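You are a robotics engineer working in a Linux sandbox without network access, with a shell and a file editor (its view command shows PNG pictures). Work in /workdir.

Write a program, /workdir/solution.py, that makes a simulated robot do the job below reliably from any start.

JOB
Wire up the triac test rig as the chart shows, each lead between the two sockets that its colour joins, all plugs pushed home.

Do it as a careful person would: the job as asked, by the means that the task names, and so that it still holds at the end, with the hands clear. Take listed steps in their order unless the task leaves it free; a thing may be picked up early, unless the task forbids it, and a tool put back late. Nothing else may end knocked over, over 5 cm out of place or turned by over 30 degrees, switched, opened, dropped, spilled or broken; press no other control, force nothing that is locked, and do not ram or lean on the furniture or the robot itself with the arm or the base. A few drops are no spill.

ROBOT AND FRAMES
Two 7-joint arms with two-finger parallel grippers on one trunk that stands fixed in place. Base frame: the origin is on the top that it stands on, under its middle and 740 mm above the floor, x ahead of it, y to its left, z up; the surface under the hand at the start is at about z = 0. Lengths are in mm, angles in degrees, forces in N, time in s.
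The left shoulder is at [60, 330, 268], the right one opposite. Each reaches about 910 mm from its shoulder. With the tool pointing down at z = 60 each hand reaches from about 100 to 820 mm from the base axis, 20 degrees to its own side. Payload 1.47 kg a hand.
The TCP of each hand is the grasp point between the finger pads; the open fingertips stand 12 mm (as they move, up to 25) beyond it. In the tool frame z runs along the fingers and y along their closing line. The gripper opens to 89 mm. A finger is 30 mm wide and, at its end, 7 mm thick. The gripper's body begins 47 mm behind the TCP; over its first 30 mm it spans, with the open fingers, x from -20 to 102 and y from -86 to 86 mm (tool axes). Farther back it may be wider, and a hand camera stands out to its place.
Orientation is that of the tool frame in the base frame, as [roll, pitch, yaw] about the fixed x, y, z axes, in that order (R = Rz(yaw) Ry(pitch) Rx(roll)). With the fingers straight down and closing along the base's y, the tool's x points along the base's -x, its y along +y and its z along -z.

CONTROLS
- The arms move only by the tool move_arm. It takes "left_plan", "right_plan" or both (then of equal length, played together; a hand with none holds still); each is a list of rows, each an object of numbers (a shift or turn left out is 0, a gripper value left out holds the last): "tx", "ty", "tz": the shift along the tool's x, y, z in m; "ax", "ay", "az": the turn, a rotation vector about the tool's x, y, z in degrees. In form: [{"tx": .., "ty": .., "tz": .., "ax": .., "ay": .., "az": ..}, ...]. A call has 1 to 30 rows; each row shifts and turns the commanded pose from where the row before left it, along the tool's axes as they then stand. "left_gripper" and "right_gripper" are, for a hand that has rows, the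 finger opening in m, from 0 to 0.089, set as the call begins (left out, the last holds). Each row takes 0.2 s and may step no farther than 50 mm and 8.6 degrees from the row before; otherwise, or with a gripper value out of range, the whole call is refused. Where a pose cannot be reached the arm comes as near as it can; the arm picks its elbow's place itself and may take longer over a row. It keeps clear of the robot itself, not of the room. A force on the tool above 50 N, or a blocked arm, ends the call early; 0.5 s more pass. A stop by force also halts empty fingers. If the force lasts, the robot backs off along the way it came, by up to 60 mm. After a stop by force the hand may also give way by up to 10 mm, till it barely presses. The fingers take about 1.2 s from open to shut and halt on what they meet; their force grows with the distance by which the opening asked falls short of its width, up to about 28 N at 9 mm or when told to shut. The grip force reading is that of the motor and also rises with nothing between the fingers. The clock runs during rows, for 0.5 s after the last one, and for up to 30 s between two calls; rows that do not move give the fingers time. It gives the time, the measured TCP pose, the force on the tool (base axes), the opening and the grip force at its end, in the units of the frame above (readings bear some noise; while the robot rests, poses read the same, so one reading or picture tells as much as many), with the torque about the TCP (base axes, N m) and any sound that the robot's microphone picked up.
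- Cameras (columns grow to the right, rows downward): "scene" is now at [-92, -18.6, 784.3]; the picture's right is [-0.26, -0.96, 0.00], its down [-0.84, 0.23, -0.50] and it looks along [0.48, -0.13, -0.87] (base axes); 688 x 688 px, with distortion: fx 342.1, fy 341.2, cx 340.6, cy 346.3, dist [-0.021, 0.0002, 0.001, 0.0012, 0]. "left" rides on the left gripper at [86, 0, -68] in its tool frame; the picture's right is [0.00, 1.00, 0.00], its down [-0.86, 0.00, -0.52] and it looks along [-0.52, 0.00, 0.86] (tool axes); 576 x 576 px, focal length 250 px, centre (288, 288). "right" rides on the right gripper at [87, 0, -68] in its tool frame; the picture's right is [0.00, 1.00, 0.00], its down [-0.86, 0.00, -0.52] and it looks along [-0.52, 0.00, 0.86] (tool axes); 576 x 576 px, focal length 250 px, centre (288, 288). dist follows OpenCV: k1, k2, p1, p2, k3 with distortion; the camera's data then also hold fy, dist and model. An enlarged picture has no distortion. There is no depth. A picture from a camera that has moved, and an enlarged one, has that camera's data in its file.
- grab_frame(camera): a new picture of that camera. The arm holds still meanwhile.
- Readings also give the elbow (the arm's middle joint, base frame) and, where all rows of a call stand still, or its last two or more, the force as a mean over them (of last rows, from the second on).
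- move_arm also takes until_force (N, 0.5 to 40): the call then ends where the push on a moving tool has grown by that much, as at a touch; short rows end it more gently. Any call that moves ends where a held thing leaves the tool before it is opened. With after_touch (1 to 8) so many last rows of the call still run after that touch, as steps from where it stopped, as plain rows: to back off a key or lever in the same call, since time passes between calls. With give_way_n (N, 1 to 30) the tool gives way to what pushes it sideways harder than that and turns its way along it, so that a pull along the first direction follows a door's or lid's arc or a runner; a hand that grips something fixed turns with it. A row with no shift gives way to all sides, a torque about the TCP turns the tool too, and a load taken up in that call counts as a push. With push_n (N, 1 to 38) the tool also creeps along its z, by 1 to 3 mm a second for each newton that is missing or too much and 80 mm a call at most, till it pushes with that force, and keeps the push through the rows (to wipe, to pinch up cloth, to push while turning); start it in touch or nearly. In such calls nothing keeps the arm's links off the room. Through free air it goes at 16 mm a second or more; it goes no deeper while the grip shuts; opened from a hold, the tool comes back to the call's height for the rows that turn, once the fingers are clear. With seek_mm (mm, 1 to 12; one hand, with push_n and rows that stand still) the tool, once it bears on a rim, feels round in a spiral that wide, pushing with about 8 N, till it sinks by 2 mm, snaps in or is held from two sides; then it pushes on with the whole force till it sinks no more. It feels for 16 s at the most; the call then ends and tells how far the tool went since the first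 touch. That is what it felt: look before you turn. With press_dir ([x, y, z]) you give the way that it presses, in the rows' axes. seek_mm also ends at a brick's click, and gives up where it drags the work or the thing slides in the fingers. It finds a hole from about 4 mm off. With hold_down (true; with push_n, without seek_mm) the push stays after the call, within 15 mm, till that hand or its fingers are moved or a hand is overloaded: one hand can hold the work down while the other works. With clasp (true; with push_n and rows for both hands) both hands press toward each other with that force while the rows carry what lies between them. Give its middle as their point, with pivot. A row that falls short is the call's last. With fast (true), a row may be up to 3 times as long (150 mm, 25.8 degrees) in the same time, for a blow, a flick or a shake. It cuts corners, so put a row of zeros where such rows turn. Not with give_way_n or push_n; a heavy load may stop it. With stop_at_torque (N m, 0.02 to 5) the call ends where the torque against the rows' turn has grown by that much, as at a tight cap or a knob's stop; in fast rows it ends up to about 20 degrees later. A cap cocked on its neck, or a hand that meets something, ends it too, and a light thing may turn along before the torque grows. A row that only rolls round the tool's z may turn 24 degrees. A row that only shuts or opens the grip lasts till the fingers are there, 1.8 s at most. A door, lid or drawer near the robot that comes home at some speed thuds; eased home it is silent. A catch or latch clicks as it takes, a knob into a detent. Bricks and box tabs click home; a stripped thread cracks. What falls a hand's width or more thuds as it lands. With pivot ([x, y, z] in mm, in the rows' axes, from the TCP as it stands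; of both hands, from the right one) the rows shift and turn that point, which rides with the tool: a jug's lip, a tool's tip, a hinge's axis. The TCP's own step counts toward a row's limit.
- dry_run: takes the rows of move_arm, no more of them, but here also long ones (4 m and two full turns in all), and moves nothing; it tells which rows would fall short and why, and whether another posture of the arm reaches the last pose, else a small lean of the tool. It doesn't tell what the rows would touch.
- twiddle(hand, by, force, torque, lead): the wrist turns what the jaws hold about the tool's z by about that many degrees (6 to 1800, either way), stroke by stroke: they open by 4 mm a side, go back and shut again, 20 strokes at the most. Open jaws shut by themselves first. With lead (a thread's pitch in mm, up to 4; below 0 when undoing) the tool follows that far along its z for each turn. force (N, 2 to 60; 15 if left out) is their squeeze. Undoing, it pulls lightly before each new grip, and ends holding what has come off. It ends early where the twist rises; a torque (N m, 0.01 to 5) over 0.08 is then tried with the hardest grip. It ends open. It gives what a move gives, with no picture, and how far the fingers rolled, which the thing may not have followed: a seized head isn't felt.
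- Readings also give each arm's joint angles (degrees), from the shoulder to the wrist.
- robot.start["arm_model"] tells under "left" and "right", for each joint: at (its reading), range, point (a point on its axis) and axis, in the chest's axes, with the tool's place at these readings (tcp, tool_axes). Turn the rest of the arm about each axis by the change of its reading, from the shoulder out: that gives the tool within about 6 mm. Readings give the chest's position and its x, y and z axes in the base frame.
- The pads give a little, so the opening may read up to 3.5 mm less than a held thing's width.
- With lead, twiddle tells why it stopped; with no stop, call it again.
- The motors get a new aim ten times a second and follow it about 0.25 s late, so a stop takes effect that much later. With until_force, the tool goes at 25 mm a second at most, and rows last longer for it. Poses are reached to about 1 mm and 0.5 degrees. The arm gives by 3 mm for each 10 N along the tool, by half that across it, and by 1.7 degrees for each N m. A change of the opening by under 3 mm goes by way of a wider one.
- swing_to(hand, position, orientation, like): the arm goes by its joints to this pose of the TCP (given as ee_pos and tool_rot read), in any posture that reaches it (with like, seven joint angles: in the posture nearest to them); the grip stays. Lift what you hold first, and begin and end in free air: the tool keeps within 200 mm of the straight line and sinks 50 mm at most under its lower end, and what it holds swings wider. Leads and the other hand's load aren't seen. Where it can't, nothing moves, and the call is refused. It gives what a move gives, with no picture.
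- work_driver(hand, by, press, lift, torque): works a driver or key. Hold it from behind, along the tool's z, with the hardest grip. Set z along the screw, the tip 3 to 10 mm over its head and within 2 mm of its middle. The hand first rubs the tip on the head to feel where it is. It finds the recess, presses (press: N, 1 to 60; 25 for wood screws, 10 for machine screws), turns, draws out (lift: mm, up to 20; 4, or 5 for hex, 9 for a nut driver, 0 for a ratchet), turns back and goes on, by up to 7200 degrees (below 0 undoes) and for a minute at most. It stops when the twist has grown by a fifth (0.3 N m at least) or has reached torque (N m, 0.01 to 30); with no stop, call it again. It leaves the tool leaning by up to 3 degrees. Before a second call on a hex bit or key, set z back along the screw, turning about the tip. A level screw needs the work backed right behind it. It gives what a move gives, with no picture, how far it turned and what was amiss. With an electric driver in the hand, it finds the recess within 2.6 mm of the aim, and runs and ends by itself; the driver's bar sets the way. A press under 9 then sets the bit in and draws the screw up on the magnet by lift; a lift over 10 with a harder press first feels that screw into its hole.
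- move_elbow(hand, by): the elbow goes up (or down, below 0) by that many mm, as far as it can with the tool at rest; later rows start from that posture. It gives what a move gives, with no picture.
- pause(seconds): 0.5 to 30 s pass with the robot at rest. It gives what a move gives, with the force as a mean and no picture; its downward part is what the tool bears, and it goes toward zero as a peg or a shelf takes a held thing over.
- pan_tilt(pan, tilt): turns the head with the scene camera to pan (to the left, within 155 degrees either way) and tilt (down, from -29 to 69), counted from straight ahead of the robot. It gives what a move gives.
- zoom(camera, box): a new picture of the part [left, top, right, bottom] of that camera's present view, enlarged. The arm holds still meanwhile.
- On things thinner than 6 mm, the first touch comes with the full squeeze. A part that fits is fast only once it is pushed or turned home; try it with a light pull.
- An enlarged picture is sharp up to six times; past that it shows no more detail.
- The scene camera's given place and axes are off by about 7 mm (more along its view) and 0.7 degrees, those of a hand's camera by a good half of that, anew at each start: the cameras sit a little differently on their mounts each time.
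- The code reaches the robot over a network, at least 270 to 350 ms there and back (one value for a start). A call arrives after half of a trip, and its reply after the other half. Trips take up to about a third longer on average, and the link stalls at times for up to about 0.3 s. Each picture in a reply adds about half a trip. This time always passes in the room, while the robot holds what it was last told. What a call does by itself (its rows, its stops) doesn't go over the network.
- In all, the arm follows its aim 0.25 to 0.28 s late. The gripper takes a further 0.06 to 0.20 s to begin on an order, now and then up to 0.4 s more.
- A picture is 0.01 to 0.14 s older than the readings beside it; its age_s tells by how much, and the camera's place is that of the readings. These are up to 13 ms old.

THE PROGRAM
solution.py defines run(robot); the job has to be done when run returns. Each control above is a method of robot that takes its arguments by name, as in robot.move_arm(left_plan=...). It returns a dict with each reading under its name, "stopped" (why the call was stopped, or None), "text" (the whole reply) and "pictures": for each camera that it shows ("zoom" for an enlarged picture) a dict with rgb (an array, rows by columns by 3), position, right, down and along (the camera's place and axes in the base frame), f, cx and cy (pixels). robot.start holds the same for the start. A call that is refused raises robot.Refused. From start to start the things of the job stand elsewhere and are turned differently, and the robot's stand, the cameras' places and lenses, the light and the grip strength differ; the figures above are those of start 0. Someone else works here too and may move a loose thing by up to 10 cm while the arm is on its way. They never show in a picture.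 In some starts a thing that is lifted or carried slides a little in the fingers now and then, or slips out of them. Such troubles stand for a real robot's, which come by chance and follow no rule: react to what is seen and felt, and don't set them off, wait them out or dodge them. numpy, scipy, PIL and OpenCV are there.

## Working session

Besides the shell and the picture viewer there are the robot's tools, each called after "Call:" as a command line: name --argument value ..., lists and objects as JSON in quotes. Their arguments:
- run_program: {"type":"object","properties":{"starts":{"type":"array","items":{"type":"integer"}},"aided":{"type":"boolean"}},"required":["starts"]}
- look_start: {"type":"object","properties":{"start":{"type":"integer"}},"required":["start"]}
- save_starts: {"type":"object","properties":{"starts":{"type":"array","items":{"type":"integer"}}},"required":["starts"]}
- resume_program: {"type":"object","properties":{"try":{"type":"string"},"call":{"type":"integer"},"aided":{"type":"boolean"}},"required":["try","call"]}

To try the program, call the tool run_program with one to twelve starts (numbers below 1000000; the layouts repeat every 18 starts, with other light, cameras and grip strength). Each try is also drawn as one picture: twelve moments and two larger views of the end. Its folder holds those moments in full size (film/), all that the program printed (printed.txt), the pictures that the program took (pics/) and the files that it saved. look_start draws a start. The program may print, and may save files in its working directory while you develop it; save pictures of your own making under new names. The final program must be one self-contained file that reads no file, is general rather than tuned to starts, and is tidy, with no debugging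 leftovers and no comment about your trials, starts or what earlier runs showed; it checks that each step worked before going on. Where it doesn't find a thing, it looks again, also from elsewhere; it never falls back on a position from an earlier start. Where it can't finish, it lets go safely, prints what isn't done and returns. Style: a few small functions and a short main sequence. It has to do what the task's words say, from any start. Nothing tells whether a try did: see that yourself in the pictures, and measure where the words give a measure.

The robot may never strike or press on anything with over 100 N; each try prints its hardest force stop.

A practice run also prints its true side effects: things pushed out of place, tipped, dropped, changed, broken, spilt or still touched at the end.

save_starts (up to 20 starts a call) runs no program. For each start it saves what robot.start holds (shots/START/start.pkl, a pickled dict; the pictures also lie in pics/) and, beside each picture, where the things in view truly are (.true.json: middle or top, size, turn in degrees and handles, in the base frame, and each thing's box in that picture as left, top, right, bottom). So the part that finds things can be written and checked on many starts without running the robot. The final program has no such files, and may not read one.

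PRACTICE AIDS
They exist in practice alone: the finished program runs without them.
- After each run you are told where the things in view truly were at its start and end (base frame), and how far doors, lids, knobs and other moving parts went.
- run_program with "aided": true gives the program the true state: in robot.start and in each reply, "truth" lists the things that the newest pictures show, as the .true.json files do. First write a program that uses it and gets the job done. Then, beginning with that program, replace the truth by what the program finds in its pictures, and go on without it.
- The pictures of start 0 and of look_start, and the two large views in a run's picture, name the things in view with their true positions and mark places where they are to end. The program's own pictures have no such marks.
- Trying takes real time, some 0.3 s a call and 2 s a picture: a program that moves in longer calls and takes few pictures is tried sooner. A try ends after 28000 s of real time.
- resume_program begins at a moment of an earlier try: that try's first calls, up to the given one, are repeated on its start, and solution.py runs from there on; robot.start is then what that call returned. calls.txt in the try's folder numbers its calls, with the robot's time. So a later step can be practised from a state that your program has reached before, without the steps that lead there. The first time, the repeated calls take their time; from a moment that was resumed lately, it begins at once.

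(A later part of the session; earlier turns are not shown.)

```bash
cd /workdir && cat src/a_geom.py src/b_arm.py src/c_view.py
```

```text
"""Wire up the triac test rig as its chart shows. Lengths in mm, angles in degrees, forces in N."""
from collections import namedtuple
from contextlib import suppress
from functools import cached_property
from itertools import product

import cv2
import numpy as np
from scipy import ndimage
from scipy.optimize import least_squares, linear_sum_assignment
from scipy.spatial.transform import Rotation
from scipy.special import expit

X, Y, Z = np.eye(3)
DOWN = np.diag([-1.0, 1.0, -1.0])

Pose = namedtuple("Pose", "at axes")
Box = namedtuple("Box", "at axes half")


class Setback(Exception):
    """A step did not work out; the caller makes things safe and tries again."""


# ---------------------------------------------------------------- geometry

def unit(v):
    return v / np.linalg.norm(v, axis=-1, keepdims=True)


def length(v):
    return float(np.linalg.norm(v))


def heading_of(v):
    return float(np.degrees(np.arctan2(v[1], v[0])))


def spin(vector):
    """Rotation matrix of a rotation vector in radians."""
    return cv2.Rodrigues(np.asarray(vector, float))[0]


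def turn(axis, degrees):
    return spin(axis * np.radians(degrees))


def twist(axes):
    """Rotation vector, in radians, of a rotation matrix."""
    return cv2.Rodrigues(axes)[0].ravel()


def shifted(pose, by):
    return Pose(pose.at + by, pose.axes)


def compose(frame, pose):
    """A pose given in a frame, in the axes that the frame is given in."""
    return Pose(frame.at + frame.axes @ pose.at, frame.axes @ pose.axes)


def inverse(pose):
    return Pose(-pose.at @ pose.axes, pose.axes.T)


def backed(pose, by):
    """A tool's pose drawn back along its fingers."""
    return shifted(pose, -by * pose.axes[:, 2])


def raised(pose, height):
    return shifted(pose, (height - pose.at[2]) * Z)


def orbited(pose, spot, axis, degrees):
    return compose(Pose(spot, turn(axis, degrees)), shifted(pose, -spot))


def in_step(ways, step, swing=8.0):
    """Fill in ways of equally many poses with straight lines, in equally many steps of at most step mm."""
    paths = [way[:1] for way in ways]
    for goals in list(zip(*ways))[1:]:
        moves = [(goal.at - path[-1].at, twist(path[-1].axes.T @ goal.axes)) for path, goal in zip(paths, goals)]
        n = int(max(max(length(shift) / step, np.degrees(length(roll)) / swing) for shift, roll in moves)) + 1
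        for path, (shift, roll) in zip(paths, moves):
            at, axes = path[-1]
            path += [Pose(at + shift * k / n, axes @ spin(roll * k / n)) for k in range(1, n + 1)]
    return paths


def rows_along(path):
    """The rows of move_arm that lead from each pose to the next."""
    steps = [np.r_[(b.at - a.at) @ a.axes / 1000, np.degrees(twist(a.axes.T @ b.axes))] for a, b in zip(path, path[1:])]
    return [dict(zip(("tx", "ty", "tz", "ax", "ay", "az"), step.tolist())) for step in steps]


def gaps(points, boxes):
    """Signed distance of each point to the nearest box."""
    nearest = np.full(points.shape[:-1], 1e4)
    for box in boxes:
        d = np.abs((points - box.at) @ box.axes) - box.half
        nearest = np.minimum(nearest, np.linalg.norm(np.maximum(d, 0), axis=-1) + np.minimum(d.max(-1), 0))
    return nearest


# ---------------------------------------------------------------- the robot's body

# The right arm with all joints at zero, from its shoulder; the left arm is its mirror image.
SHOULDER = np.array([60.0, -330.0, 268.0])
JOINTS = np.array([[0, 0, 0], [0, 0, 0], [0, 0, 293], [52.5, 0, 293], [-25, 0, 635.5], [-25, 0, 635.5],
                   [-101, 0, 732.5]])
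TCP = Pose(np.array([-101, 0, 882.3]), np.diag([-1.0, -1.0, 1.0]))
LOW = np.array([-172, -110, -172, 5, -172, -90, -172])
HIGH = np.array([172, 112, 172, 172, 172, 170, 172])
# Balls that cover the arm: link, x, y, z, radius.
ARM_BALLS = np.array([
    [0, 0, 0, -10, 66], [1, 0, 52, 0, 60], [1, 0, 50, 70, 58], [1, 0, 15, 140, 56], [2, 5, 0, 215, 56],
    [2, 52, -20, 293, 58], [3, 52, 15, 293, 56], [3, 52, -78, 293, 62], [3, 25, -75, 350, 54],
    [3, -20, -55, 395, 52], [3, -25, 10, 395, 54], [3, -25, -5, 465, 48], [4, -25, -8, 530, 48],
    [4, -25, -40, 585, 48], [4, -25, -45, 635, 47], [5, -25, 10, 635, 48], [5, -95, 0, 625, 50],
    [5, -101, 0, 680, 48], [6, -101, 0, 735, 44]], float)
FOREARM = 12


def hand_balls(opening):
    """Balls that cover the hand, in tool axes: x, y, z, radius."""
    balls = [(90, 0, -82, 25), (60, 0, -105, 14), (-43, 0, -92, 18), (-43, 0, -110, 18)]
    balls += [(5, y, z, 28) for y in (-27, 0, 27) for z in (-73, -105)]
    balls += [(x, y, -56, 11) for x in (-13, 23) for y in (-44, -22, 0, 22, 44)]
    for s in (-1, 1):
        y = opening / 2
        balls += [(x, s * (y + 3.5), z, 4) for x in (-11.5, 0, 11.5) for z in (22, 13)]
        balls += [(x, s * (y + 6), z, 7) for x in (-8.5, 8.5) for z in (4, -8)]
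        balls += [(0, s * (y + dy), z, 15) for dy, z in ((10, -22), (25, -33), (38, -44))]
    return np.array(balls, float)


def apart(balls, others):
    """Least gap between two sets of balls, posture by posture."""
    d = np.linalg.norm(balls[:, :, None, :3] - others[:, None, :, :3], axis=-1)
    return (d - balls[:, :, None, 3] - others[:, None, :, 3]).min()


COLUMN = np.array([(60, -330, z, 62) for z in (20, 80, 140, 200)], float)
POLE = [Box(np.array([-70.0, 0, 430]), turn(Y, -10.5), np.array([22, 22, 360])),
        Box(np.array([0.0, 0, 65]), np.eye(3), np.array([52, 40, 70]))]
CAMERA = np.array([86.0, 0, -68])
CAMERA_AXES = np.array([[0, 1, 0], [-0.857, 0, -0.516], [-0.516, 0, 0.857]])
OPEN = 26.0
REST = {"left": np.array([5.0, -25, 0, 100, 0, 105, -150]), "right": np.array([-45.0, -22, 32, 55, 12, 115, 150])}


class Arm:
    """One arm: its model, its readings and its moves."""

    def __init__(self, cell, side):
        self.cell, self.side = cell, side
        self.mirror = np.array([1, 1 if side == "right" else -1, 1])
        self.joint_axes = [Y if i % 2 else Z * self.mirror[1] for i in range(7)]
        self.camera_fix, self.white = np.zeros(6), 1.0
        self.outward = 75 if side == "left" else 285  # the heading toward the arm's own side of the rig
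        self.hold = None    # the tool's pose in the frame of the plug that it holds
        self.ready = False  # whether that hold will do for plugging in

    def read(self, name):
        return np.array(self.cell.reply[f"{self.side}_{name}"], float)

    @property
    def pose(self):
        return Pose(self.read("ee_pos"), Rotation.from_euler("xyz", self.read("tool_rot"), True).as_matrix())

    @property
    def joints(self):
        return self.read("joint angles")

    @property
    def other(self):
        return self.cell.right if self is self.cell.left else self.cell.left

    @property
    def plug(self):
        return compose(self.pose, inverse(self.hold))

    def carrying(self, *plugs):
        """The tool's poses that put the held plug in these poses."""
        return [compose(plug, self.hold) for plug in plugs]

    def links(self, q):
        """Origin and axes of each link, and the tool's pose."""
        at, axes, frames = SHOULDER * self.mirror, np.eye(3), []
        for point, axis, angle in zip(JOINTS, self.joint_axes, q):
            turned = axes @ turn(axis, angle)
            at, axes = at + (axes - turned) @ point, turned
            frames.append(Pose(at, axes))
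        return frames, Pose(at + axes @ TCP.at, axes @ TCP.axes)

    def solve(self, q, goal, rounds=6):
        """The posture that takes the tool to goal with the least joint motion from q, or None."""
        for _ in range(rounds):
            frames, tool = self.links(q)
            miss = np.r_[(goal.at - tool.at) / 1000, twist(goal.axes @ tool.axes.T)]
            if length(miss) < 1e-3:
                return q
            axes = np.array([f.axes @ a for f, a in zip(frames, self.joint_axes)])
            levers = np.array([tool.at - f.at - f.axes @ p for f, p in zip(frames, JOINTS)]) / 1000
            jac = np.c_[np.cross(axes, levers), axes].T
            step = jac.T @ np.linalg.solve(jac @ jac.T + 1e-4 * np.eye(6), miss)
            q = q + np.degrees(step) * min(1.0, 0.5 / np.abs(step).max())
        return None

    def balls(self, q, opening):
        """The balls of arm and hand in a posture, in the base frame."""
        frames, tool = self.links(q)
        arm = [frames[int(b[0])].at + frames[int(b[0])].axes @ (b[1:4] * self.mirror) for b in ARM_BALLS]
        hand = hand_balls(opening)
        return np.c_[np.r_[arm, tool.at + hand[:, :3] @ tool.axes.T], np.r_[ARM_BALLS[:, 4], hand[:, 3]]]

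    def room(self, postures, opening=OPEN, beside=None):
        """The least spare room in these postures, with the other arm as it stands or in the postures beside."""
        if any(q is None or (q < LOW).any() or (q > HIGH).any() for q in postures + (beside or [])):
            return -1e3
        other = self.other
        balls = np.array([self.balls(q, opening) for q in postures])
        bodies = np.array([np.r_[other.balls(q, OPEN), COLUMN * np.r_[other.mirror, 1]] for q in beside or [other.joints]])
        own = np.concatenate([balls[:, :5], np.tile(COLUMN * np.r_[self.mirror, 1], (len(balls), 1, 1))], 1)
        spare = gaps(balls[..., :3], self.cell.obstacles()) - balls[..., 3]
        return min(spare[:, :len(ARM_BALLS)].min() - 8, apart(balls, bodies) - 20,
                   apart(balls[:, FOREARM:], own) - 15, 25 if spare.min() > 0 else spare.min())

    def follow(self, q, path):
        """The postures that the arm will pass through from q along a path; None from where it falls short."""
        postures = []
        for goal in path:
            q = None if q is None else self.solve(q, goal)
            postures.append(q)
        return postures

    def postures(self, goal):
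        """Postures that reach goal with room to spare, the most comfortable first."""
        reach = (goal.at - 250 * goal.axes[:, 2]) * self.mirror - SHOULDER
        found = []
        for swivel in (0, -25, 25, -50, 50, -75, 75):
            q = np.array([np.degrees(np.arctan2(reach[1], reach[0])) + swivel, length(reach[:2]) / 8 - 50,
                          -swivel, 105, 0, 70, 0])
            rest = self.links(q)[1].axes.T @ goal.axes
            q[6] = self.mirror[1] * np.degrees(np.arctan2(rest[1, 0] - rest[0, 1], rest[0, 0] + rest[1, 1]))
            q = self.solve(q, goal, 30)
            if q is not None:
                q = (q + 180) % 360 - 180
                room = self.room([q])
                if room > 0:
                    found.append((abs(q[2]) + abs(q[4]) / 2 + 3 * max(abs(q[6]) - 150, 0) - 4 * room, q))
        return [q for _, q in sorted(found, key=lambda item: item[0])]

    def entries(self, way, opening=OPEN):
        """The postures at the first of these poses from which the arm can go on through the others."""
        path, = in_step([way], 25)
        return (q for q in self.postures(way[0]) if self.room(self.follow(q, path), opening) > 0)

    def can_swing(self, start, goal):
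        return self.room(list(np.linspace(start, goal, 14)[1:])) > min(0, self.room([start]) - 1)

    def swing(self, postures):
        """Go by the joints to the first of the postures that can be reached, if need be by way of rest."""
        for vias, q in product(([], [REST[self.side]]), postures):
            stops = [self.joints] + vias + [q]
            if all(self.can_swing(a, b) for a, b in zip(stops, stops[1:])) and all(map(self.swing_to, stops[1:])):
                return
        raise Setback(f"the {self.side} arm finds no way")

    def swing_to(self, q):
        if np.abs(q - self.joints).max() < 2:
            return True
        goal = self.links(q)[1]
        angles = Rotation.from_matrix(goal.axes).as_euler("xyz", True)
        try:
            self.cell.call("swing_to", hand=self.side, position=goal.at.tolist(), orientation=angles.tolist(),
                           like=np.asarray(q, float).tolist())
        except Setback:
            return False
        return True

    def rest(self):
        self.swing([REST[self.side]])

    def reach(self, goals):
        """Swing to the first of the tool's poses that can be reached."""
        for postures in filter(None, map(self.postures, goals)):
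            with suppress(Setback):
                return self.swing(postures)
        raise Setback(f"the {self.side} arm cannot get there")

    def play(self, rows, **options):
        return self.cell.play({self: rows}, **options)

    def move(self, *way, **options):
        return self.cell.move({self: list(way)}, **options)

    def grip(self, opening):
        self.play([{}], **{f"{self.side}_gripper": opening / 1000})

    def holds(self):
        return 2.5 < self.read("opening") < 30 and self.read("gripper_force") > 10

    def snap(self, spot, half):
        """A picture from the hand's camera, enlarged to half mm round a spot."""
        self.play([{}])
        at, axes = self.pose
        eye = dict(zip(("right", "down", "along"), CAMERA_AXES @ axes.T), position=at + axes @ CAMERA,
                   f=250.0, cx=288, cy=288)
        picture = self.cell.zoom(self.side, View(eye, self.camera_fix), 576, spot, half)
        return View(picture, self.camera_fix, white=self.white)


def looking(spot, distance, yaws=(0, 30, -30, 60), leans=(0, 15, -15, 30), tilt=0):
    """Poses of the tool that have the spot in the middle of the camera's free view."""
    for lean, yaw in product(leans, yaws):
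        axes = turn(Z, yaw) @ turn(Y, lean) @ turn(X, tilt) @ DOWN
        yield Pose(spot - axes @ (CAMERA + distance * np.array([-0.17, 0, 0.98])), axes)


# ---------------------------------------------------------------- pictures

# Hues are log(red / green) and log(blue / green), with the rig's panel taken as white.
HUES = {"red": (0.96, 0.01), "yellow": (0.21, -1.24), "green": (-0.82, -0.51), "blue": (-0.45, 0.64),
        "purple": (0.54, 0.86)}
BLACK_HUE, TABLE_HUE = np.array([-0.02, 0.06]), np.array([-0.15, 0.15])
COLOURS = [*HUES, "black"]


class View:
    """A picture with its camera; fix is the camera's error, as a shift and a turn in its own axes."""

    def __init__(self, picture, fix=np.zeros(6), on_hand=True, white=1.0):
        self.picture, self.on_hand, self.white = picture, on_hand, white
        self.f, self.middle = picture["f"], np.array([picture["cx"], picture["cy"]]) - 0.5
        self.correct(fix)

    def correct(self, fix):
        axes = np.array([self.picture[k] for k in ("right", "down", "along")], float).T
        self.at, self.axes = self.picture["position"] + axes @ fix[:3], axes @ spin(np.radians(fix[3:]))

    def slopes(self, points):
        d = (points - self.at) @ self.axes
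        return d[..., :2] / np.maximum(d[..., 2:], 1.0)

    def sees(self, points):
        """Whether the points are in the picture and clear of the hand's own fingers."""
        slopes = self.slopes(points)
        pixels = slopes * self.f + self.middle
        inside = ((pixels > 1) & (pixels < self.picture["rgb"].shape[0] - 2)).all(-1)
        return inside & (slopes[..., 1] < 0.06) if self.on_hand else inside

    def sample(self, image, points):
        """The image's values at points given as rows by columns by 3."""
        pixels = (self.slopes(points) * self.f + self.middle).astype(np.float32)
        return cv2.remap(image, pixels, None, cv2.INTER_LINEAR, borderMode=cv2.BORDER_REPLICATE)

    def colours(self, points):
        return self.sample(self.picture["rgb"], points).astype(np.float32)

    @cached_property
    def likeness(self):
        """How much each pixel looks like each lead's colour and like the table, from 0 to 1."""
        rgb = cv2.GaussianBlur(self.picture["rgb"].astype(np.float32), (0, 0), 0.9) / self.white + 0.01
        hue = np.log(rgb[..., ::2] / rgb[..., 1:2])
        maps = {"table": ramp(np.linalg.norm(hue - TABLE_HUE, axis=-1), 0.14, 0.07)}
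        tint = hue - TABLE_HUE / 2
        strength = np.linalg.norm(tint, axis=-1)
        for colour, pure in HUES.items():
            pure = pure - TABLE_HUE / 2
            along = tint @ unit(pure)
            maps[colour] = ramp(along / length(pure), 0.25, 0.65) * ramp(along / (strength + 1e-6), 0.82, 0.92)
        bright = rgb.max(-1)
        around = cv2.morphologyEx(bright, cv2.MORPH_CLOSE, np.ones((int(40 * self.f / self.at[2]) | 1,) * 2, np.uint8))
        bluish = np.maximum((hue - BLACK_HUE) @ unit(TABLE_HUE - BLACK_HUE), 0)
        maps["black"] = ramp(bright / around + 1.6 * bluish, 0.7, 0.52) * ramp(strength, 0.33, 0.23)
        maps["table"] *= 1 - maps["black"]
        return {name: image.astype(np.float32) for name, image in maps.items()}

    def like(self, name, points):
        return self.sample(self.likeness[name], points) * self.sees(points)


def ramp(value, zero, one):
    return np.clip((value - zero) / (one - zero), 0, 1)


def sheet(middle, up, left, half, pitch):
    """Points over a flat patch, laid out like a picture of it."""
    rows, columns = (np.arange(h, -h, -pitch) for h in half)
    return middle + rows[:, None, None] * up + columns[None, :, None] * left


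def disc(diameter):
    n = int(diameter) | 1
    return cv2.getStructuringElement(cv2.MORPH_ELLIPSE, (n, n))


def round_marks(view, points, diameter):
    """The middles of the round dark or coloured marks on a pale flat patch."""
    pitch = length(points[0, 1] - points[0, 0])
    size = diameter / pitch
    grey = cv2.GaussianBlur(view.colours(points).min(-1), (0, 0), 0.6 / pitch)
    paper = cv2.morphologyEx(grey, cv2.MORPH_CLOSE, np.ones((int(size * 1.7) | 1,) * 2, np.uint8))
    ink = ndimage.binary_fill_holes(grey < 0.62 * paper) if diameter < 20 else grey < 0.62 * paper
    ink = cv2.morphologyEx((ink & view.sees(points)).astype(np.uint8), cv2.MORPH_OPEN, disc(size * 0.6))
    _, _, stats, middles = cv2.connectedComponentsWithStats(ink)
    good = (np.abs(np.log(stats[:, 2:4] / size)) < 0.35).all(1)
    down, across = points[1, 0] - points[0, 0], points[0, 1] - points[0, 0]
    return points[0, 0] + middles[good, 1:] * down + middles[good, :1] * across


def two_rows(marks, up, left, pitch):
    """The twelve marks that stand like the sockets, the back row first and from the left; or None."""
    terms = np.array([(1, row, column) for row in (0, 1) for column in range(6)], float)
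    best, least = None, 0.08 * pitch
    for first, last in product(marks, marks):
        step = (last - first) / 5
        if not (0.8 < length(step) / pitch < 1.25 and -step @ left > 0.7 * length(step)):
            continue
        back = np.cross(np.cross(up, left), step)
        chosen = terms @ [first, -1.95 * back, step]
        for _ in range(2):
            found = marks[np.linalg.norm(chosen[:, None] - marks, axis=-1).argmin(1)]
            chosen = terms @ np.linalg.lstsq(terms, found, rcond=None)[0]
        miss = np.linalg.norm(chosen - found, axis=1).max()
        if miss < least and 1.6 < length(found[6] - found[0]) / length(step) < 2.3:
            best, least = found, miss
    return best
```

```bash
cd /workdir && cat src/d_cell.py src/e_plug.py
```

```text
# ---------------------------------------------------------------- the work place

PANEL = 48.0
SOCKETS = np.array([(u, v, 0.0) for u in (35, -40) for v in (95, 57, 19, -19, -57, -95)])
CHART_LEAN, CHART_ROWS = 30.0, np.repeat([163.5, 88.5], 6)
CELL = 2.0
FLOOR = sheet(np.array([370.0, -130, 2]), X, Y, (350, 640), CELL)


class Cell:
    """The robot and all that it has learnt about its work place."""

    def __init__(self, robot):
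        self.robot, self.reply = robot, robot.start
        self.arms = self.left, self.right = Arm(self, "left"), Arm(self, "right")
        self.head = robot.start["pictures"]["scene"]
        self.wall, self.rig, self.chart = -1e3, None, None
        self.wiring = {}   # colour: its two sockets, the left one first
        self.plugged = {}  # socket: the heading, on the rig, of the plug in it
        self.hints = {colour: [] for colour in COLOURS}
        self.covered = np.ones(FLOOR.shape[:2], bool)
        self.chance = np.random.default_rng(0)

    def call(self, name, **arguments):
        try:
            self.reply = {**self.reply, **getattr(self.robot, name)(**arguments)}
        except self.robot.Refused as why:
            raise Setback(f"{name} was refused: {why}") from why
        return self.reply

    def play(self, plans, **options):
        """Run each arm's rows and tell whether they ran to their end; a stop that was not asked for is a setback."""
        for k in range(0, max(map(len, plans.values())), 30):
            part = {f"{arm.side}_plan": rows[k:k + 30] for arm, rows in plans.items()}
            stopped = self.call("move_arm", **part, **options)["stopped"]
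            if stopped and not options:
                raise Setback(stopped)
            if stopped:
                return False
        return True

    def move(self, ways, step=36.0, **options):
        """Move the tools together along straight lines, easing into the last poses."""
        paths = in_step([[arm.pose] + way for arm, way in ways.items()], step)
        ends = in_step([path[-2:] for path in paths], step / 2.5, 4)
        return self.play({arm: rows_along(path[:-2] + end) + [{}] for arm, path, end in zip(ways, paths, ends)}, **options)

    def can_move(self, ways, opening=OPEN):
        paths = in_step([[arm.pose] + way for arm, way in ways.items()], 25)
        postures = {arm: arm.follow(arm.joints, path[1:]) for arm, path in zip(ways, paths)}
        return all(arm.room(postures[arm], opening, postures.get(arm.other)) > 0 for arm in ways)

    def zoom(self, camera, view, size, spot, half):
        ring = spot + half * np.array([turn(Z, angle) @ X for angle in range(0, 360, 30)])
        pixels = np.clip(view.slopes(ring) * view.f + view.middle, 0, size)
        reach = max(np.ptp(pixels, axis=0).max() / 2, size / 12)
        middle = np.clip((pixels.min(0) + pixels.max(0)) / 2, reach, size - reach)
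        box = np.rint(np.r_[middle - reach, middle + reach]).astype(int).tolist()
        return self.call("zoom", camera=camera, box=box)["pictures"]["zoom"]

    def head_view(self, spot, half):
        return View(self.zoom("scene", View(self.head), len(self.head["rgb"]), spot, half), on_hand=False)

    def on_rig(self, points):
        return self.rig.at + np.asarray(points, float) @ self.rig.axes.T

    def socket(self, number):
        return self.on_rig(SOCKETS[number])

    def empty(self, colour):
        return [number for number in self.wiring[colour] if number not in self.plugged]

    def obstacles(self):
        big = np.full(3, 2000.0)
        boxes = [Box(at, np.eye(3), big) for at in (-2000 * Z, (self.wall - 2000) * Y, 2720 * X)] + POLE
        if self.rig:
            parts = [((0, 0, -24), (106, 121, 24)), ((90, 0, 0), (16, 121, 13)), ((-82, -38, 0), (14, 24, 13))]
            parts += [(SOCKETS[number] + 18 * Z, (6.5, 6.5, 19)) for number in self.plugged]
            boxes += [Box(self.on_rig(at), self.rig.axes, np.array(half)) for at, half in parts]
        return boxes + [self.chart] * bool(self.chart)


def find_wall(view):
    """Where the table ends at the wall on the right: the sharpest step from bluish to pale."""
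    points = sheet(np.array([350.0, -600, 0]), X, Y, (250, 230), 2.0)
    colours = view.colours(points) + 4
    blueness = np.ma.array(np.log(colours[..., 2] / colours[..., 0]), mask=~view.sees(points))
    steps = np.ma.convolve(np.ma.median(blueness, 0), np.repeat([-1.0, 1.0], 8), "same")
    return points[0, 10 + steps[10:-10].argmax(), 1]


def see_sockets(view, middle, half, pitch):
    return two_rows(round_marks(view, sheet(middle, X, Y, half, pitch), 17.5), X, Y, 38.0)


def rows_pose(marks):
    """The middle of twelve marks, and level axes with y along their rows."""
    left = SOCKETS[:, 1] @ marks
    return Pose(marks.mean(0), turn(Z, np.degrees(np.arctan2(-left[0], left[1]))))


def panel_white(cell, view):
    return np.median(view.colours(sheet(cell.rig.at, X, Y, (60, 100), 4)), (0, 1))


def calibrate(sightings, rig, rig_known):
    """Fit a camera's error, and the rig's pose unless it is known, to (view, sockets seen) pairs."""
    seen = [view.slopes(sockets) for view, sockets in sightings]

    def moved(p):
        return Pose(rig.at + np.r_[p[6:8], 0], rig.axes @ turn(Z, p[8]))

    def misses(p):
        at, axes = moved(p)
        for view, _ in sightings:
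            view.correct(p[:6])
        rays = [(view.slopes(at + SOCKETS @ axes.T) - s).ravel() / 0.001 for (view, _), s in zip(sightings, seen)]
        return np.concatenate(rays + [p[:6] / [5, 5, 12, 0.6, 0.6, 0.6], p[6:] / (0.001 if rig_known else 50)])

    fit = least_squares(misses, np.zeros(9))
    misses(fit.x)
    return fit.x[:6], moved(fit.x)


def read_chart(cell, view, dots):
    """Note where the chart stands and which two sockets each colour joins on it."""
    rays = dots - view.at
    dots = view.at + rays * ((CHART_ROWS - view.at[2]) / rays[:, 2])[:, None]
    at, axes = rows_pose(dots)
    axes = axes @ turn(Y, CHART_LEAN)
    cell.chart = Box(at + axes @ [40, -62.5, 8], axes, np.array([45, 218, 162]))
    patch = sheet(np.zeros(3), axes[:, 2], axes[:, 1], (7, 7), 1.0)
    rgb = np.array([np.median(view.colours(dot + patch), (0, 1)) for dot in dots]) / panel_white(cell, view) + 0.01
    hues = np.log(rgb[:, ::2] / rgb[:, 1:2])
    wanted = np.repeat([*HUES.values(), BLACK_HUE], 2, axis=0)
    _, sockets = linear_sum_assignment(np.linalg.norm(wanted[:, None] - hues, axis=-1) ** 2)
    for colour, pair in zip(COLOURS, sockets.reshape(6, 2).tolist()):
        cell.wiring[colour] = sorted(pair, key=lambda number: -SOCKETS[number, 1])


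def find_rig_and_chart(cell):
    """Find both with the head's camera; where that fails, turn the head and look again."""
    up = turn(Y, CHART_LEAN) @ Z
    for pan, tilt in product((-15, -30, 0), (58, 48)):
        view = cell.head_view(np.array([520.0, -100, 80]), 430)
        sockets = see_sockets(view, np.array([380.0, -160, PANEL]), (220, 340), 1.0)
        dots = two_rows(round_marks(view, sheet(np.array([590.0, -100, 125]), up, Y, (260, 420), 1.5), 24), up, Y, 45)
        if sockets is not None and dots is not None:
            cell.rig = compose(rows_pose(sockets), Pose(-SOCKETS.mean(0), np.eye(3)))
            return read_chart(cell, view, dots)
        cell.call("pan_tilt", pan=pan, tilt=tilt)
        cell.head = cell.call("grab_frame", camera="scene")["pictures"]["scene"]
    raise Setback("the rig and its chart are not to be seen")


def adjust_camera(cell, arm):
    """See the sockets from several sides: that tells the camera's error and, the first time, the rig's exact pose."""
    sightings, spot = [], cell.rig.at
    arm.other.rest()
    for poses in (looking(spot, 330, tilt=20), looking(spot, 190), looking(spot, 280, tilt=-22),
                  looking(spot, 280, (90, 60, 30, 0), (35, 25))):
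        with suppress(Setback):
            arm.reach(poses)
            view = arm.snap(spot, 130)
            sockets = see_sockets(view, spot, (110, 150), 0.5)
            sightings += [(view, sockets)] * (sockets is not None)
    if len(sightings) < 2:
        raise Setback(f"the {arm.side} camera does not see the sockets")
    arm.camera_fix, cell.rig = calibrate(sightings, cell.rig, rig_known=arm is cell.right)
    arm.white = panel_white(cell, sightings[0][0])


# ---------------------------------------------------------------- plugs

# A plug's pose: the middle of its body, x along the pin, y and z square to its sides.
SHOULDER_X = 14.0
# Body, relief and the start of the cable as rounded boxes: middle, half sizes, rounding.
PLUG_PARTS = [(0.3 * X, np.array([11.5, 4, 4]), 2.0), (-14 * X, 1.5 * X, 3.1), (-19 * X, 2 * X, 2.3),
              (-24 * X, 3 * X, 1.7)]
CROSS = 28 * np.array([X, -X, Y, -Y])
PITCH = 1.5
Fit = namedtuple("Fit", "pose spread cost")


def plug_pose(at, heading, dip=0):
    return Pose(np.array(at, float), turn(Z, heading) @ turn(Y, dip))


def plug_template(heading):
    """Weights that answer to a plug's body with its cable behind it and nothing in front or beside it."""
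    along, across = np.moveaxis((sheet(np.zeros(3), X, Y, (33, 33), PITCH) @ turn(Z, heading))[..., :2], -1, 0)
    across = np.abs(across)
    zones = [(1.0, (np.abs(along) < 13) & (across < 5)),
             (0.25, (np.abs(along + 21) < 6) & (across < 2.2)),
             (-0.4, (np.abs(along) < 14) & (np.abs(across - 12) < 2.5)),
             (-0.4, (np.abs(along - 22) < 4) & (across < 6)),
             (-0.3, (np.abs(along + 24) < 4) & (np.abs(across - 8) < 2.5))]
    return sum(weight * zone / zone.sum() for weight, zone in zones).astype(np.float32)


TEMPLATES = {heading: plug_template(heading) for heading in range(-180, 180, 12)}


def plug_spots(view, colour, plane, half, within=180, least=0.72):
    """Poses in the xy plane of a frame, turned from its x by within at most, where the view may show a plug."""
    points = sheet(plane.at, *plane.axes.T[:2], (half, half), PITCH)
    image = view.like(colour, points).astype(np.float32)
    headings = [heading for heading in TEMPLATES if abs(heading) <= within]
    scores = np.array([cv2.filter2D(image, -1, TEMPLATES[h], borderType=cv2.BORDER_CONSTANT) for h in headings])
    best = scores.max(0)
    peaks = np.argwhere((best > least) & (best == ndimage.maximum_filter(best, 11)))
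    peaks = sorted(peaks.tolist(), key=lambda peak: -best[tuple(peak)])[:8]
    return [Pose(points[r, c], plane.axes @ turn(Z, headings[scores[:, r, c].argmax()])) for r, c in peaks]


def outside(plug, origin, rays):
    """How far each ray passes from the plug; below zero it hits it."""
    d = rays @ plug.axes
    j, k = [1, 2, 0], [2, 0, 1]
    width = np.hypot(d[:, j], d[:, k]) + 1e-9
    nearest = 1e3
    for middle, half, rounding in PLUG_PARTS:
        o = (origin - plug.at) @ plug.axes - middle
        miss = np.abs(o[j] * d[:, k] - o[k] * d[:, j]) - half[j] * np.abs(d[:, k]) - half[k] * np.abs(d[:, j])
        nearest = np.minimum(nearest, (miss / width).max(1) - rounding)
    return nearest


class Outline:
    """What some views show of one colour round a place, to be matched by a plug's outline."""

    def __init__(self, views, colour, plug, margin=8):
        self.sights = []
        for view in views:
            ray = unit(plug.at - view.at)
            side = unit(np.cross(ray, view.axes[:, 1]))
            points = sheet(plug.at, side, np.cross(ray, side), (36, 36), 0.8)
            rays = unit(points - view.at)
            gap = outside(plug, view.at, rays.reshape(-1, 3)).reshape(points.shape[:2])
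            hidden = np.max([view.like(other, points) for other in HUES if other != colour], 0) > 0.5
            used = view.sees(points) & (gap < margin) & ~(hidden & (plug.axes[2, 0] > -0.7))
            self.sights.append((view.at, rays[used], view.like(colour, points)[used]))

    def fit(self, plug, free, soft=0.4):
        """Adjust what free names: x, y and z of the place, and the plug's roll, dip and heading."""
        chosen = np.array([name in free for name in "xyzrdh"] + [soft < 1])

        def posed(values):
            p = np.zeros(7)
            p[chosen] = values
            return Pose(plug.at + p[:3], plug.axes @ spin(np.radians(p[3:6] * [8, 3, 3]))), 0.5 + p[6] / 3

        def misses(values):
            pose, spread = posed(values)
            return np.concatenate([expit((spread - outside(pose, origin, rays)) / soft) - seen
                                   for origin, rays, seen in self.sights] + [[(spread - 0.5) * 3]])

        result = least_squares(misses, np.zeros(chosen.sum()), max_nfev=12, ftol=2e-3)
        return Fit(*posed(result.x), 2 * result.cost)

    def match(self, fit):
        """For each view: the colour's share inside the outline less its share just outside."""
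        shares = []
        for origin, rays, seen in self.sights:
            gap = outside(fit.pose, origin, rays) - fit.spread
            inner, rim = gap < -0.7, (gap > 1) & (gap < 4)
            shares.append(seen[inner].sum() / max(inner.sum(), 420) - seen[rim].sum() / max(rim.sum(), 1))
        return shares


def rough_plug(views, colour, plug, depths, free):
    """A plug's pose, roughly, from where the first view shows it and how far along that ray the second one puts it."""
    ray = unit(plug.at - views[0].at)
    inner = sheet(plug.at, *plug.axes.T[:2], (13, 5), 2.0)
    depth = max(depths, key=lambda depth: views[1].like(colour, inner + depth * ray).mean() - abs(depth) / 500)
    plug = shifted(plug, depth * ray)
    return Outline(views, colour, plug).fit(plug, free, 1.0).pose


def looks_wired(views, colour, plug):
    """Whether a thin cable of the plug's colour leaves its tail."""
    tail = sheet(plug.at - 25 * plug.axes[:, 0], *plug.axes.T[:2], (5, 8), 1.0)
    return any(view.like(colour, tail).max(1).mean() > 0.4 for view in views)
```

```bash
cd /workdir && cat src/f_look.py src/g_pick.py
```

```text
# ---------------------------------------------------------------- looking for plugs that lie about

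Lying = namedtuple("Lying", "pose views crowding")
SIGHT = 190.0


def stations(cell):
    """Places to look at that together cover the table within reach."""
    x, y, _ = cell.rig.at
    side = max(cell.wall + 130, y - 260)
    places = [(280, side), (480, side), (180, cell.wall + 150), (x - 160, y), (260, y + 250), (260, 240),
              (460, y + 260), (x, y), (480, 240), (140, 100), (x + 150, y), (330, 380)]
    return [np.array([*place, 0.0]) for place in places]


def note_floor(cell, views):
    """Keep where the views show bare table."""
    seen = np.any([view.sees(FLOOR) for view in views], 0)
    cell.covered[seen] = np.all([view.like("table", FLOOR) < 0.4 for view in views], 0)[seen]


def bareness(view, plug):
    """How much bare table the view shows round what may be a plug."""
    return view.like("table", sheet(plug.at, *plug.axes.T[:2], (30, 24), 3)).mean()


def glance(cell, spot):
    """Look down at a place with the nearer hand and note what may be plugs there. Gives the arm and its view."""
    for arm in cell.arms[::1 if spot[1] > min(cell.rig.at[1] - 30, -200) else -1]:
        with suppress(Setback):
            arm.other.rest()
            arm.reach(looking(spot, 330))
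            view = arm.snap(spot, SIGHT)
            note_floor(cell, [view])
            for colour in filter(cell.empty, COLOURS):
                spots = plug_spots(view, colour, plug_pose([*spot[:2], 6], 0), SIGHT + 60)
                hints = [(bareness(view, plug) * looks_wired([view], colour, plug), plug) for plug in spots]
                hints += [hint for hint in cell.hints[colour] if not view.sees(hint[1].at + CROSS).all()]
                cell.hints[colour] = sorted(hints, key=lambda hint: -hint[0])
            return arm, view
    raise Setback("no hand can look there")


def settle(cell, colour, views, plug):
    """The lying plug that fits the views near a pose, taken as flat unless it clearly is not; or None."""
    outline = Outline(views, colour, plug)
    fit = outline.fit(plug, "xyzdh")
    at, axes = fit.pose
    flat = outline.fit(plug_pose([*at[:2], 6 + PANEL * (at[2] > PANEL - 10)], heading_of(axes[:, 0])), "xyh")
    fit = flat if flat.cost < fit.cost + 7 * len(views) else fit
    at, axes = fit.pose
    if min(outline.match(fit)) < 0.72 or gaps(at, cell.obstacles()) < 0 or not looks_wired(views, colour, fit.pose):
        return None
    beside = sheet(at, *axes.T[:2], (14, 18), 1.0)[:, np.r_[:8, 29:36]]
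    crowding = np.mean(np.min([np.max([view.like(c, beside) for c in COLOURS], 0) for view in views], 0))
    return Lying(fit.pose, views, crowding)


def inspect(cell, colour, spot):
    """The loose plugs of a colour near a place, measured from two sides, the freest first."""
    arm, first = glance(cell, spot)
    hints = [plug for _, plug in cell.hints[colour] if first.sees(plug.at + CROSS).all()]
    if not hints:
        return []
    at, axes = min(hints, key=lambda plug: length(plug.at - spot))
    away = -np.sign(axes[:, 1] @ (at - cell.rig.at))
    arm.reach(orbited(shifted(arm.pose, (at - spot) * [1, 1, 0]), at, axis, angle * away)
              for axis in axes.T[:2] for angle in (22, -22, 14, -14))
    views = [first, arm.snap(at, SIGHT - 40)]
    note_floor(cell, views)
    plugs = []
    for hint in hints:
        if views[1].sees(hint.at + CROSS).all():
            plug = settle(cell, colour, views, rough_plug(views, colour, hint, range(0, -95, -3), "xyzh"))
            if plug and all(length(plug.pose.at - other.pose.at) > 9 for other in plugs):
                plugs.append(plug)
    return sorted(plugs, key=lambda plug: plug.crowding)


def search(cell, colour):
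    """The loose plugs of a colour, find by find: from where they were last seen, then from everywhere."""
    tried = []
    while True:
        likely = [plug.at * [1, 1, 0] for merit, plug in cell.hints[colour] if merit > 0.3]
        doubtful = [plug.at * [1, 1, 0] for _, plug in cell.hints[colour]]
        places = [at for at in likely + stations(cell) + doubtful if all(length(at - old) > 70 for old in tried)]
        if not places:
            return
        tried.append(places[0])
        with suppress(Setback):
            yield inspect(cell, colour, places[0])


# ---------------------------------------------------------------- picking a lead up

Pick = namedtuple("Pick", "plug hold opening posture")
LUMP = 18.0
CLEAR, HIGH_UP = 365.0, 480.0  # heights of one plug at which the other clears the table, and all that stands on it


def steep_hold(lean, flip, skew, lift):
    """The tool's pose in a lying plug's frame, leaning toward the cable, with the pads lift above the plug's bed."""
    axes = turn(Z, skew) @ turn(Y, -lean) @ turn(Z, 180 + flip) @ DOWN
    tips = np.array([0, 0, lift - 6 + 15 * abs(np.sin(np.radians(lean)))])
    return Pose(tips - 25.5 * axes[:, 2], axes)


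def lumps_but(cell, plug):
    """A function that tells how far points are from what covers the table, leaving out cables and this plug."""
    covered = cell.covered & (gaps(FLOOR, [Box(plug.at * [1, 1, 0], plug.axes, np.array([22, 10, 30]))]) > 0)
    lumps = cv2.morphologyEx(covered.astype(np.uint8), cv2.MORPH_OPEN, disc(5))
    distances = cv2.distanceTransform(1 - lumps, cv2.DIST_L2, 5) * CELL
    return lambda points: ndimage.map_coordinates(distances, ((FLOOR[0, 0] - points)[:, :2] / CELL).T, order=1)


def hand_room(tool, opening, boxes, lumps=None):
    """The hand's least gap to boxes and lumps."""
    balls = hand_balls(opening)
    at = tool.at + balls[:, :3] @ tool.axes.T
    room = gaps(at, boxes)
    if lumps:
        room = np.minimum(room, np.hypot(lumps(at), np.maximum(at[:, 2] - LUMP, 0)))
    return (room - balls[:, 3]).min()


def approach(grasp):
    return [shifted(backed(grasp, 90), 70 * Z), backed(grasp, 90), grasp]


def hoisting(cell, tool):
    """Straight up till the lead hangs free, then higher and toward the middle."""
    inward = (meeting_place(cell) - tool.at) * [0.3, 0.3, 0]
    return [raised(tool, max(CLEAR + 20, tool.at[2])), raised(shifted(tool, inward), HIGH_UP + 20)]


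def plan_pick(cell, arm, plugs):
    """The first way for this arm to take one of the plugs and hoist the lead, or None."""
    boxes, lumps = cell.obstacles(), [lumps_but(cell, plug.pose) for plug in plugs]
    for skew, lean, k, flip in product((0, 20, -20, 35, -35), (0, 25, -20, 45, 58), range(len(plugs)), (0, 180)):
        hold = steep_hold(lean, flip, skew, 4.5 if plugs[k].crowding > 0.02 else 2.0)
        grasp, opening = compose(plugs[k].pose, hold), OPEN + 0.4 * abs(skew)
        if hand_room(grasp, opening, boxes, lumps[k]) > 0:
            for q in arm.entries(approach(grasp) + hoisting(cell, grasp), opening):
                return Pick(plugs[k], hold, opening, q)
    return None


def take(cell, arm, colour, pick):
    """Check from close by that the plug still lies there, and grip it."""
    arm.grip(pick.opening)
    arm.swing([pick.posture])
    arm.move(backed(compose(pick.plug.pose, pick.hold), 90))
    plug = settle(cell, colour, pick.plug.views + [arm.snap(pick.plug.pose.at, 50)], pick.plug.pose)
    if not plug:
        raise Setback("the plug is no longer where it was seen")
    grasp = compose(plug.pose, pick.hold)
    arm.move(backed(grasp, 22))
    if not arm.move(grasp, until_force=5):
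        arm.move(backed(arm.pose, 1.5))
    if length(arm.pose.at - grasp.at) > 7:
        raise Setback("the fingers met something on their way to the plug")
    arm.grip(0)
    if not arm.holds():
        raise Setback("the fingers closed on nothing")
    arm.hold, arm.ready = pick.hold, False


def pick_up(cell, colour):
    """Find the lead and take it by one of its plugs."""
    for plugs in filter(None, search(cell, colour)):
        for arm in cell.arms[::1 if plugs[0].pose.at[1] > -200 else -1]:
            arm.other.rest()
            pick = plan_pick(cell, arm, plugs)
            if pick:
                return take(cell, arm, colour, pick)
    raise Setback("no plug is to be seen that a hand can take")
```

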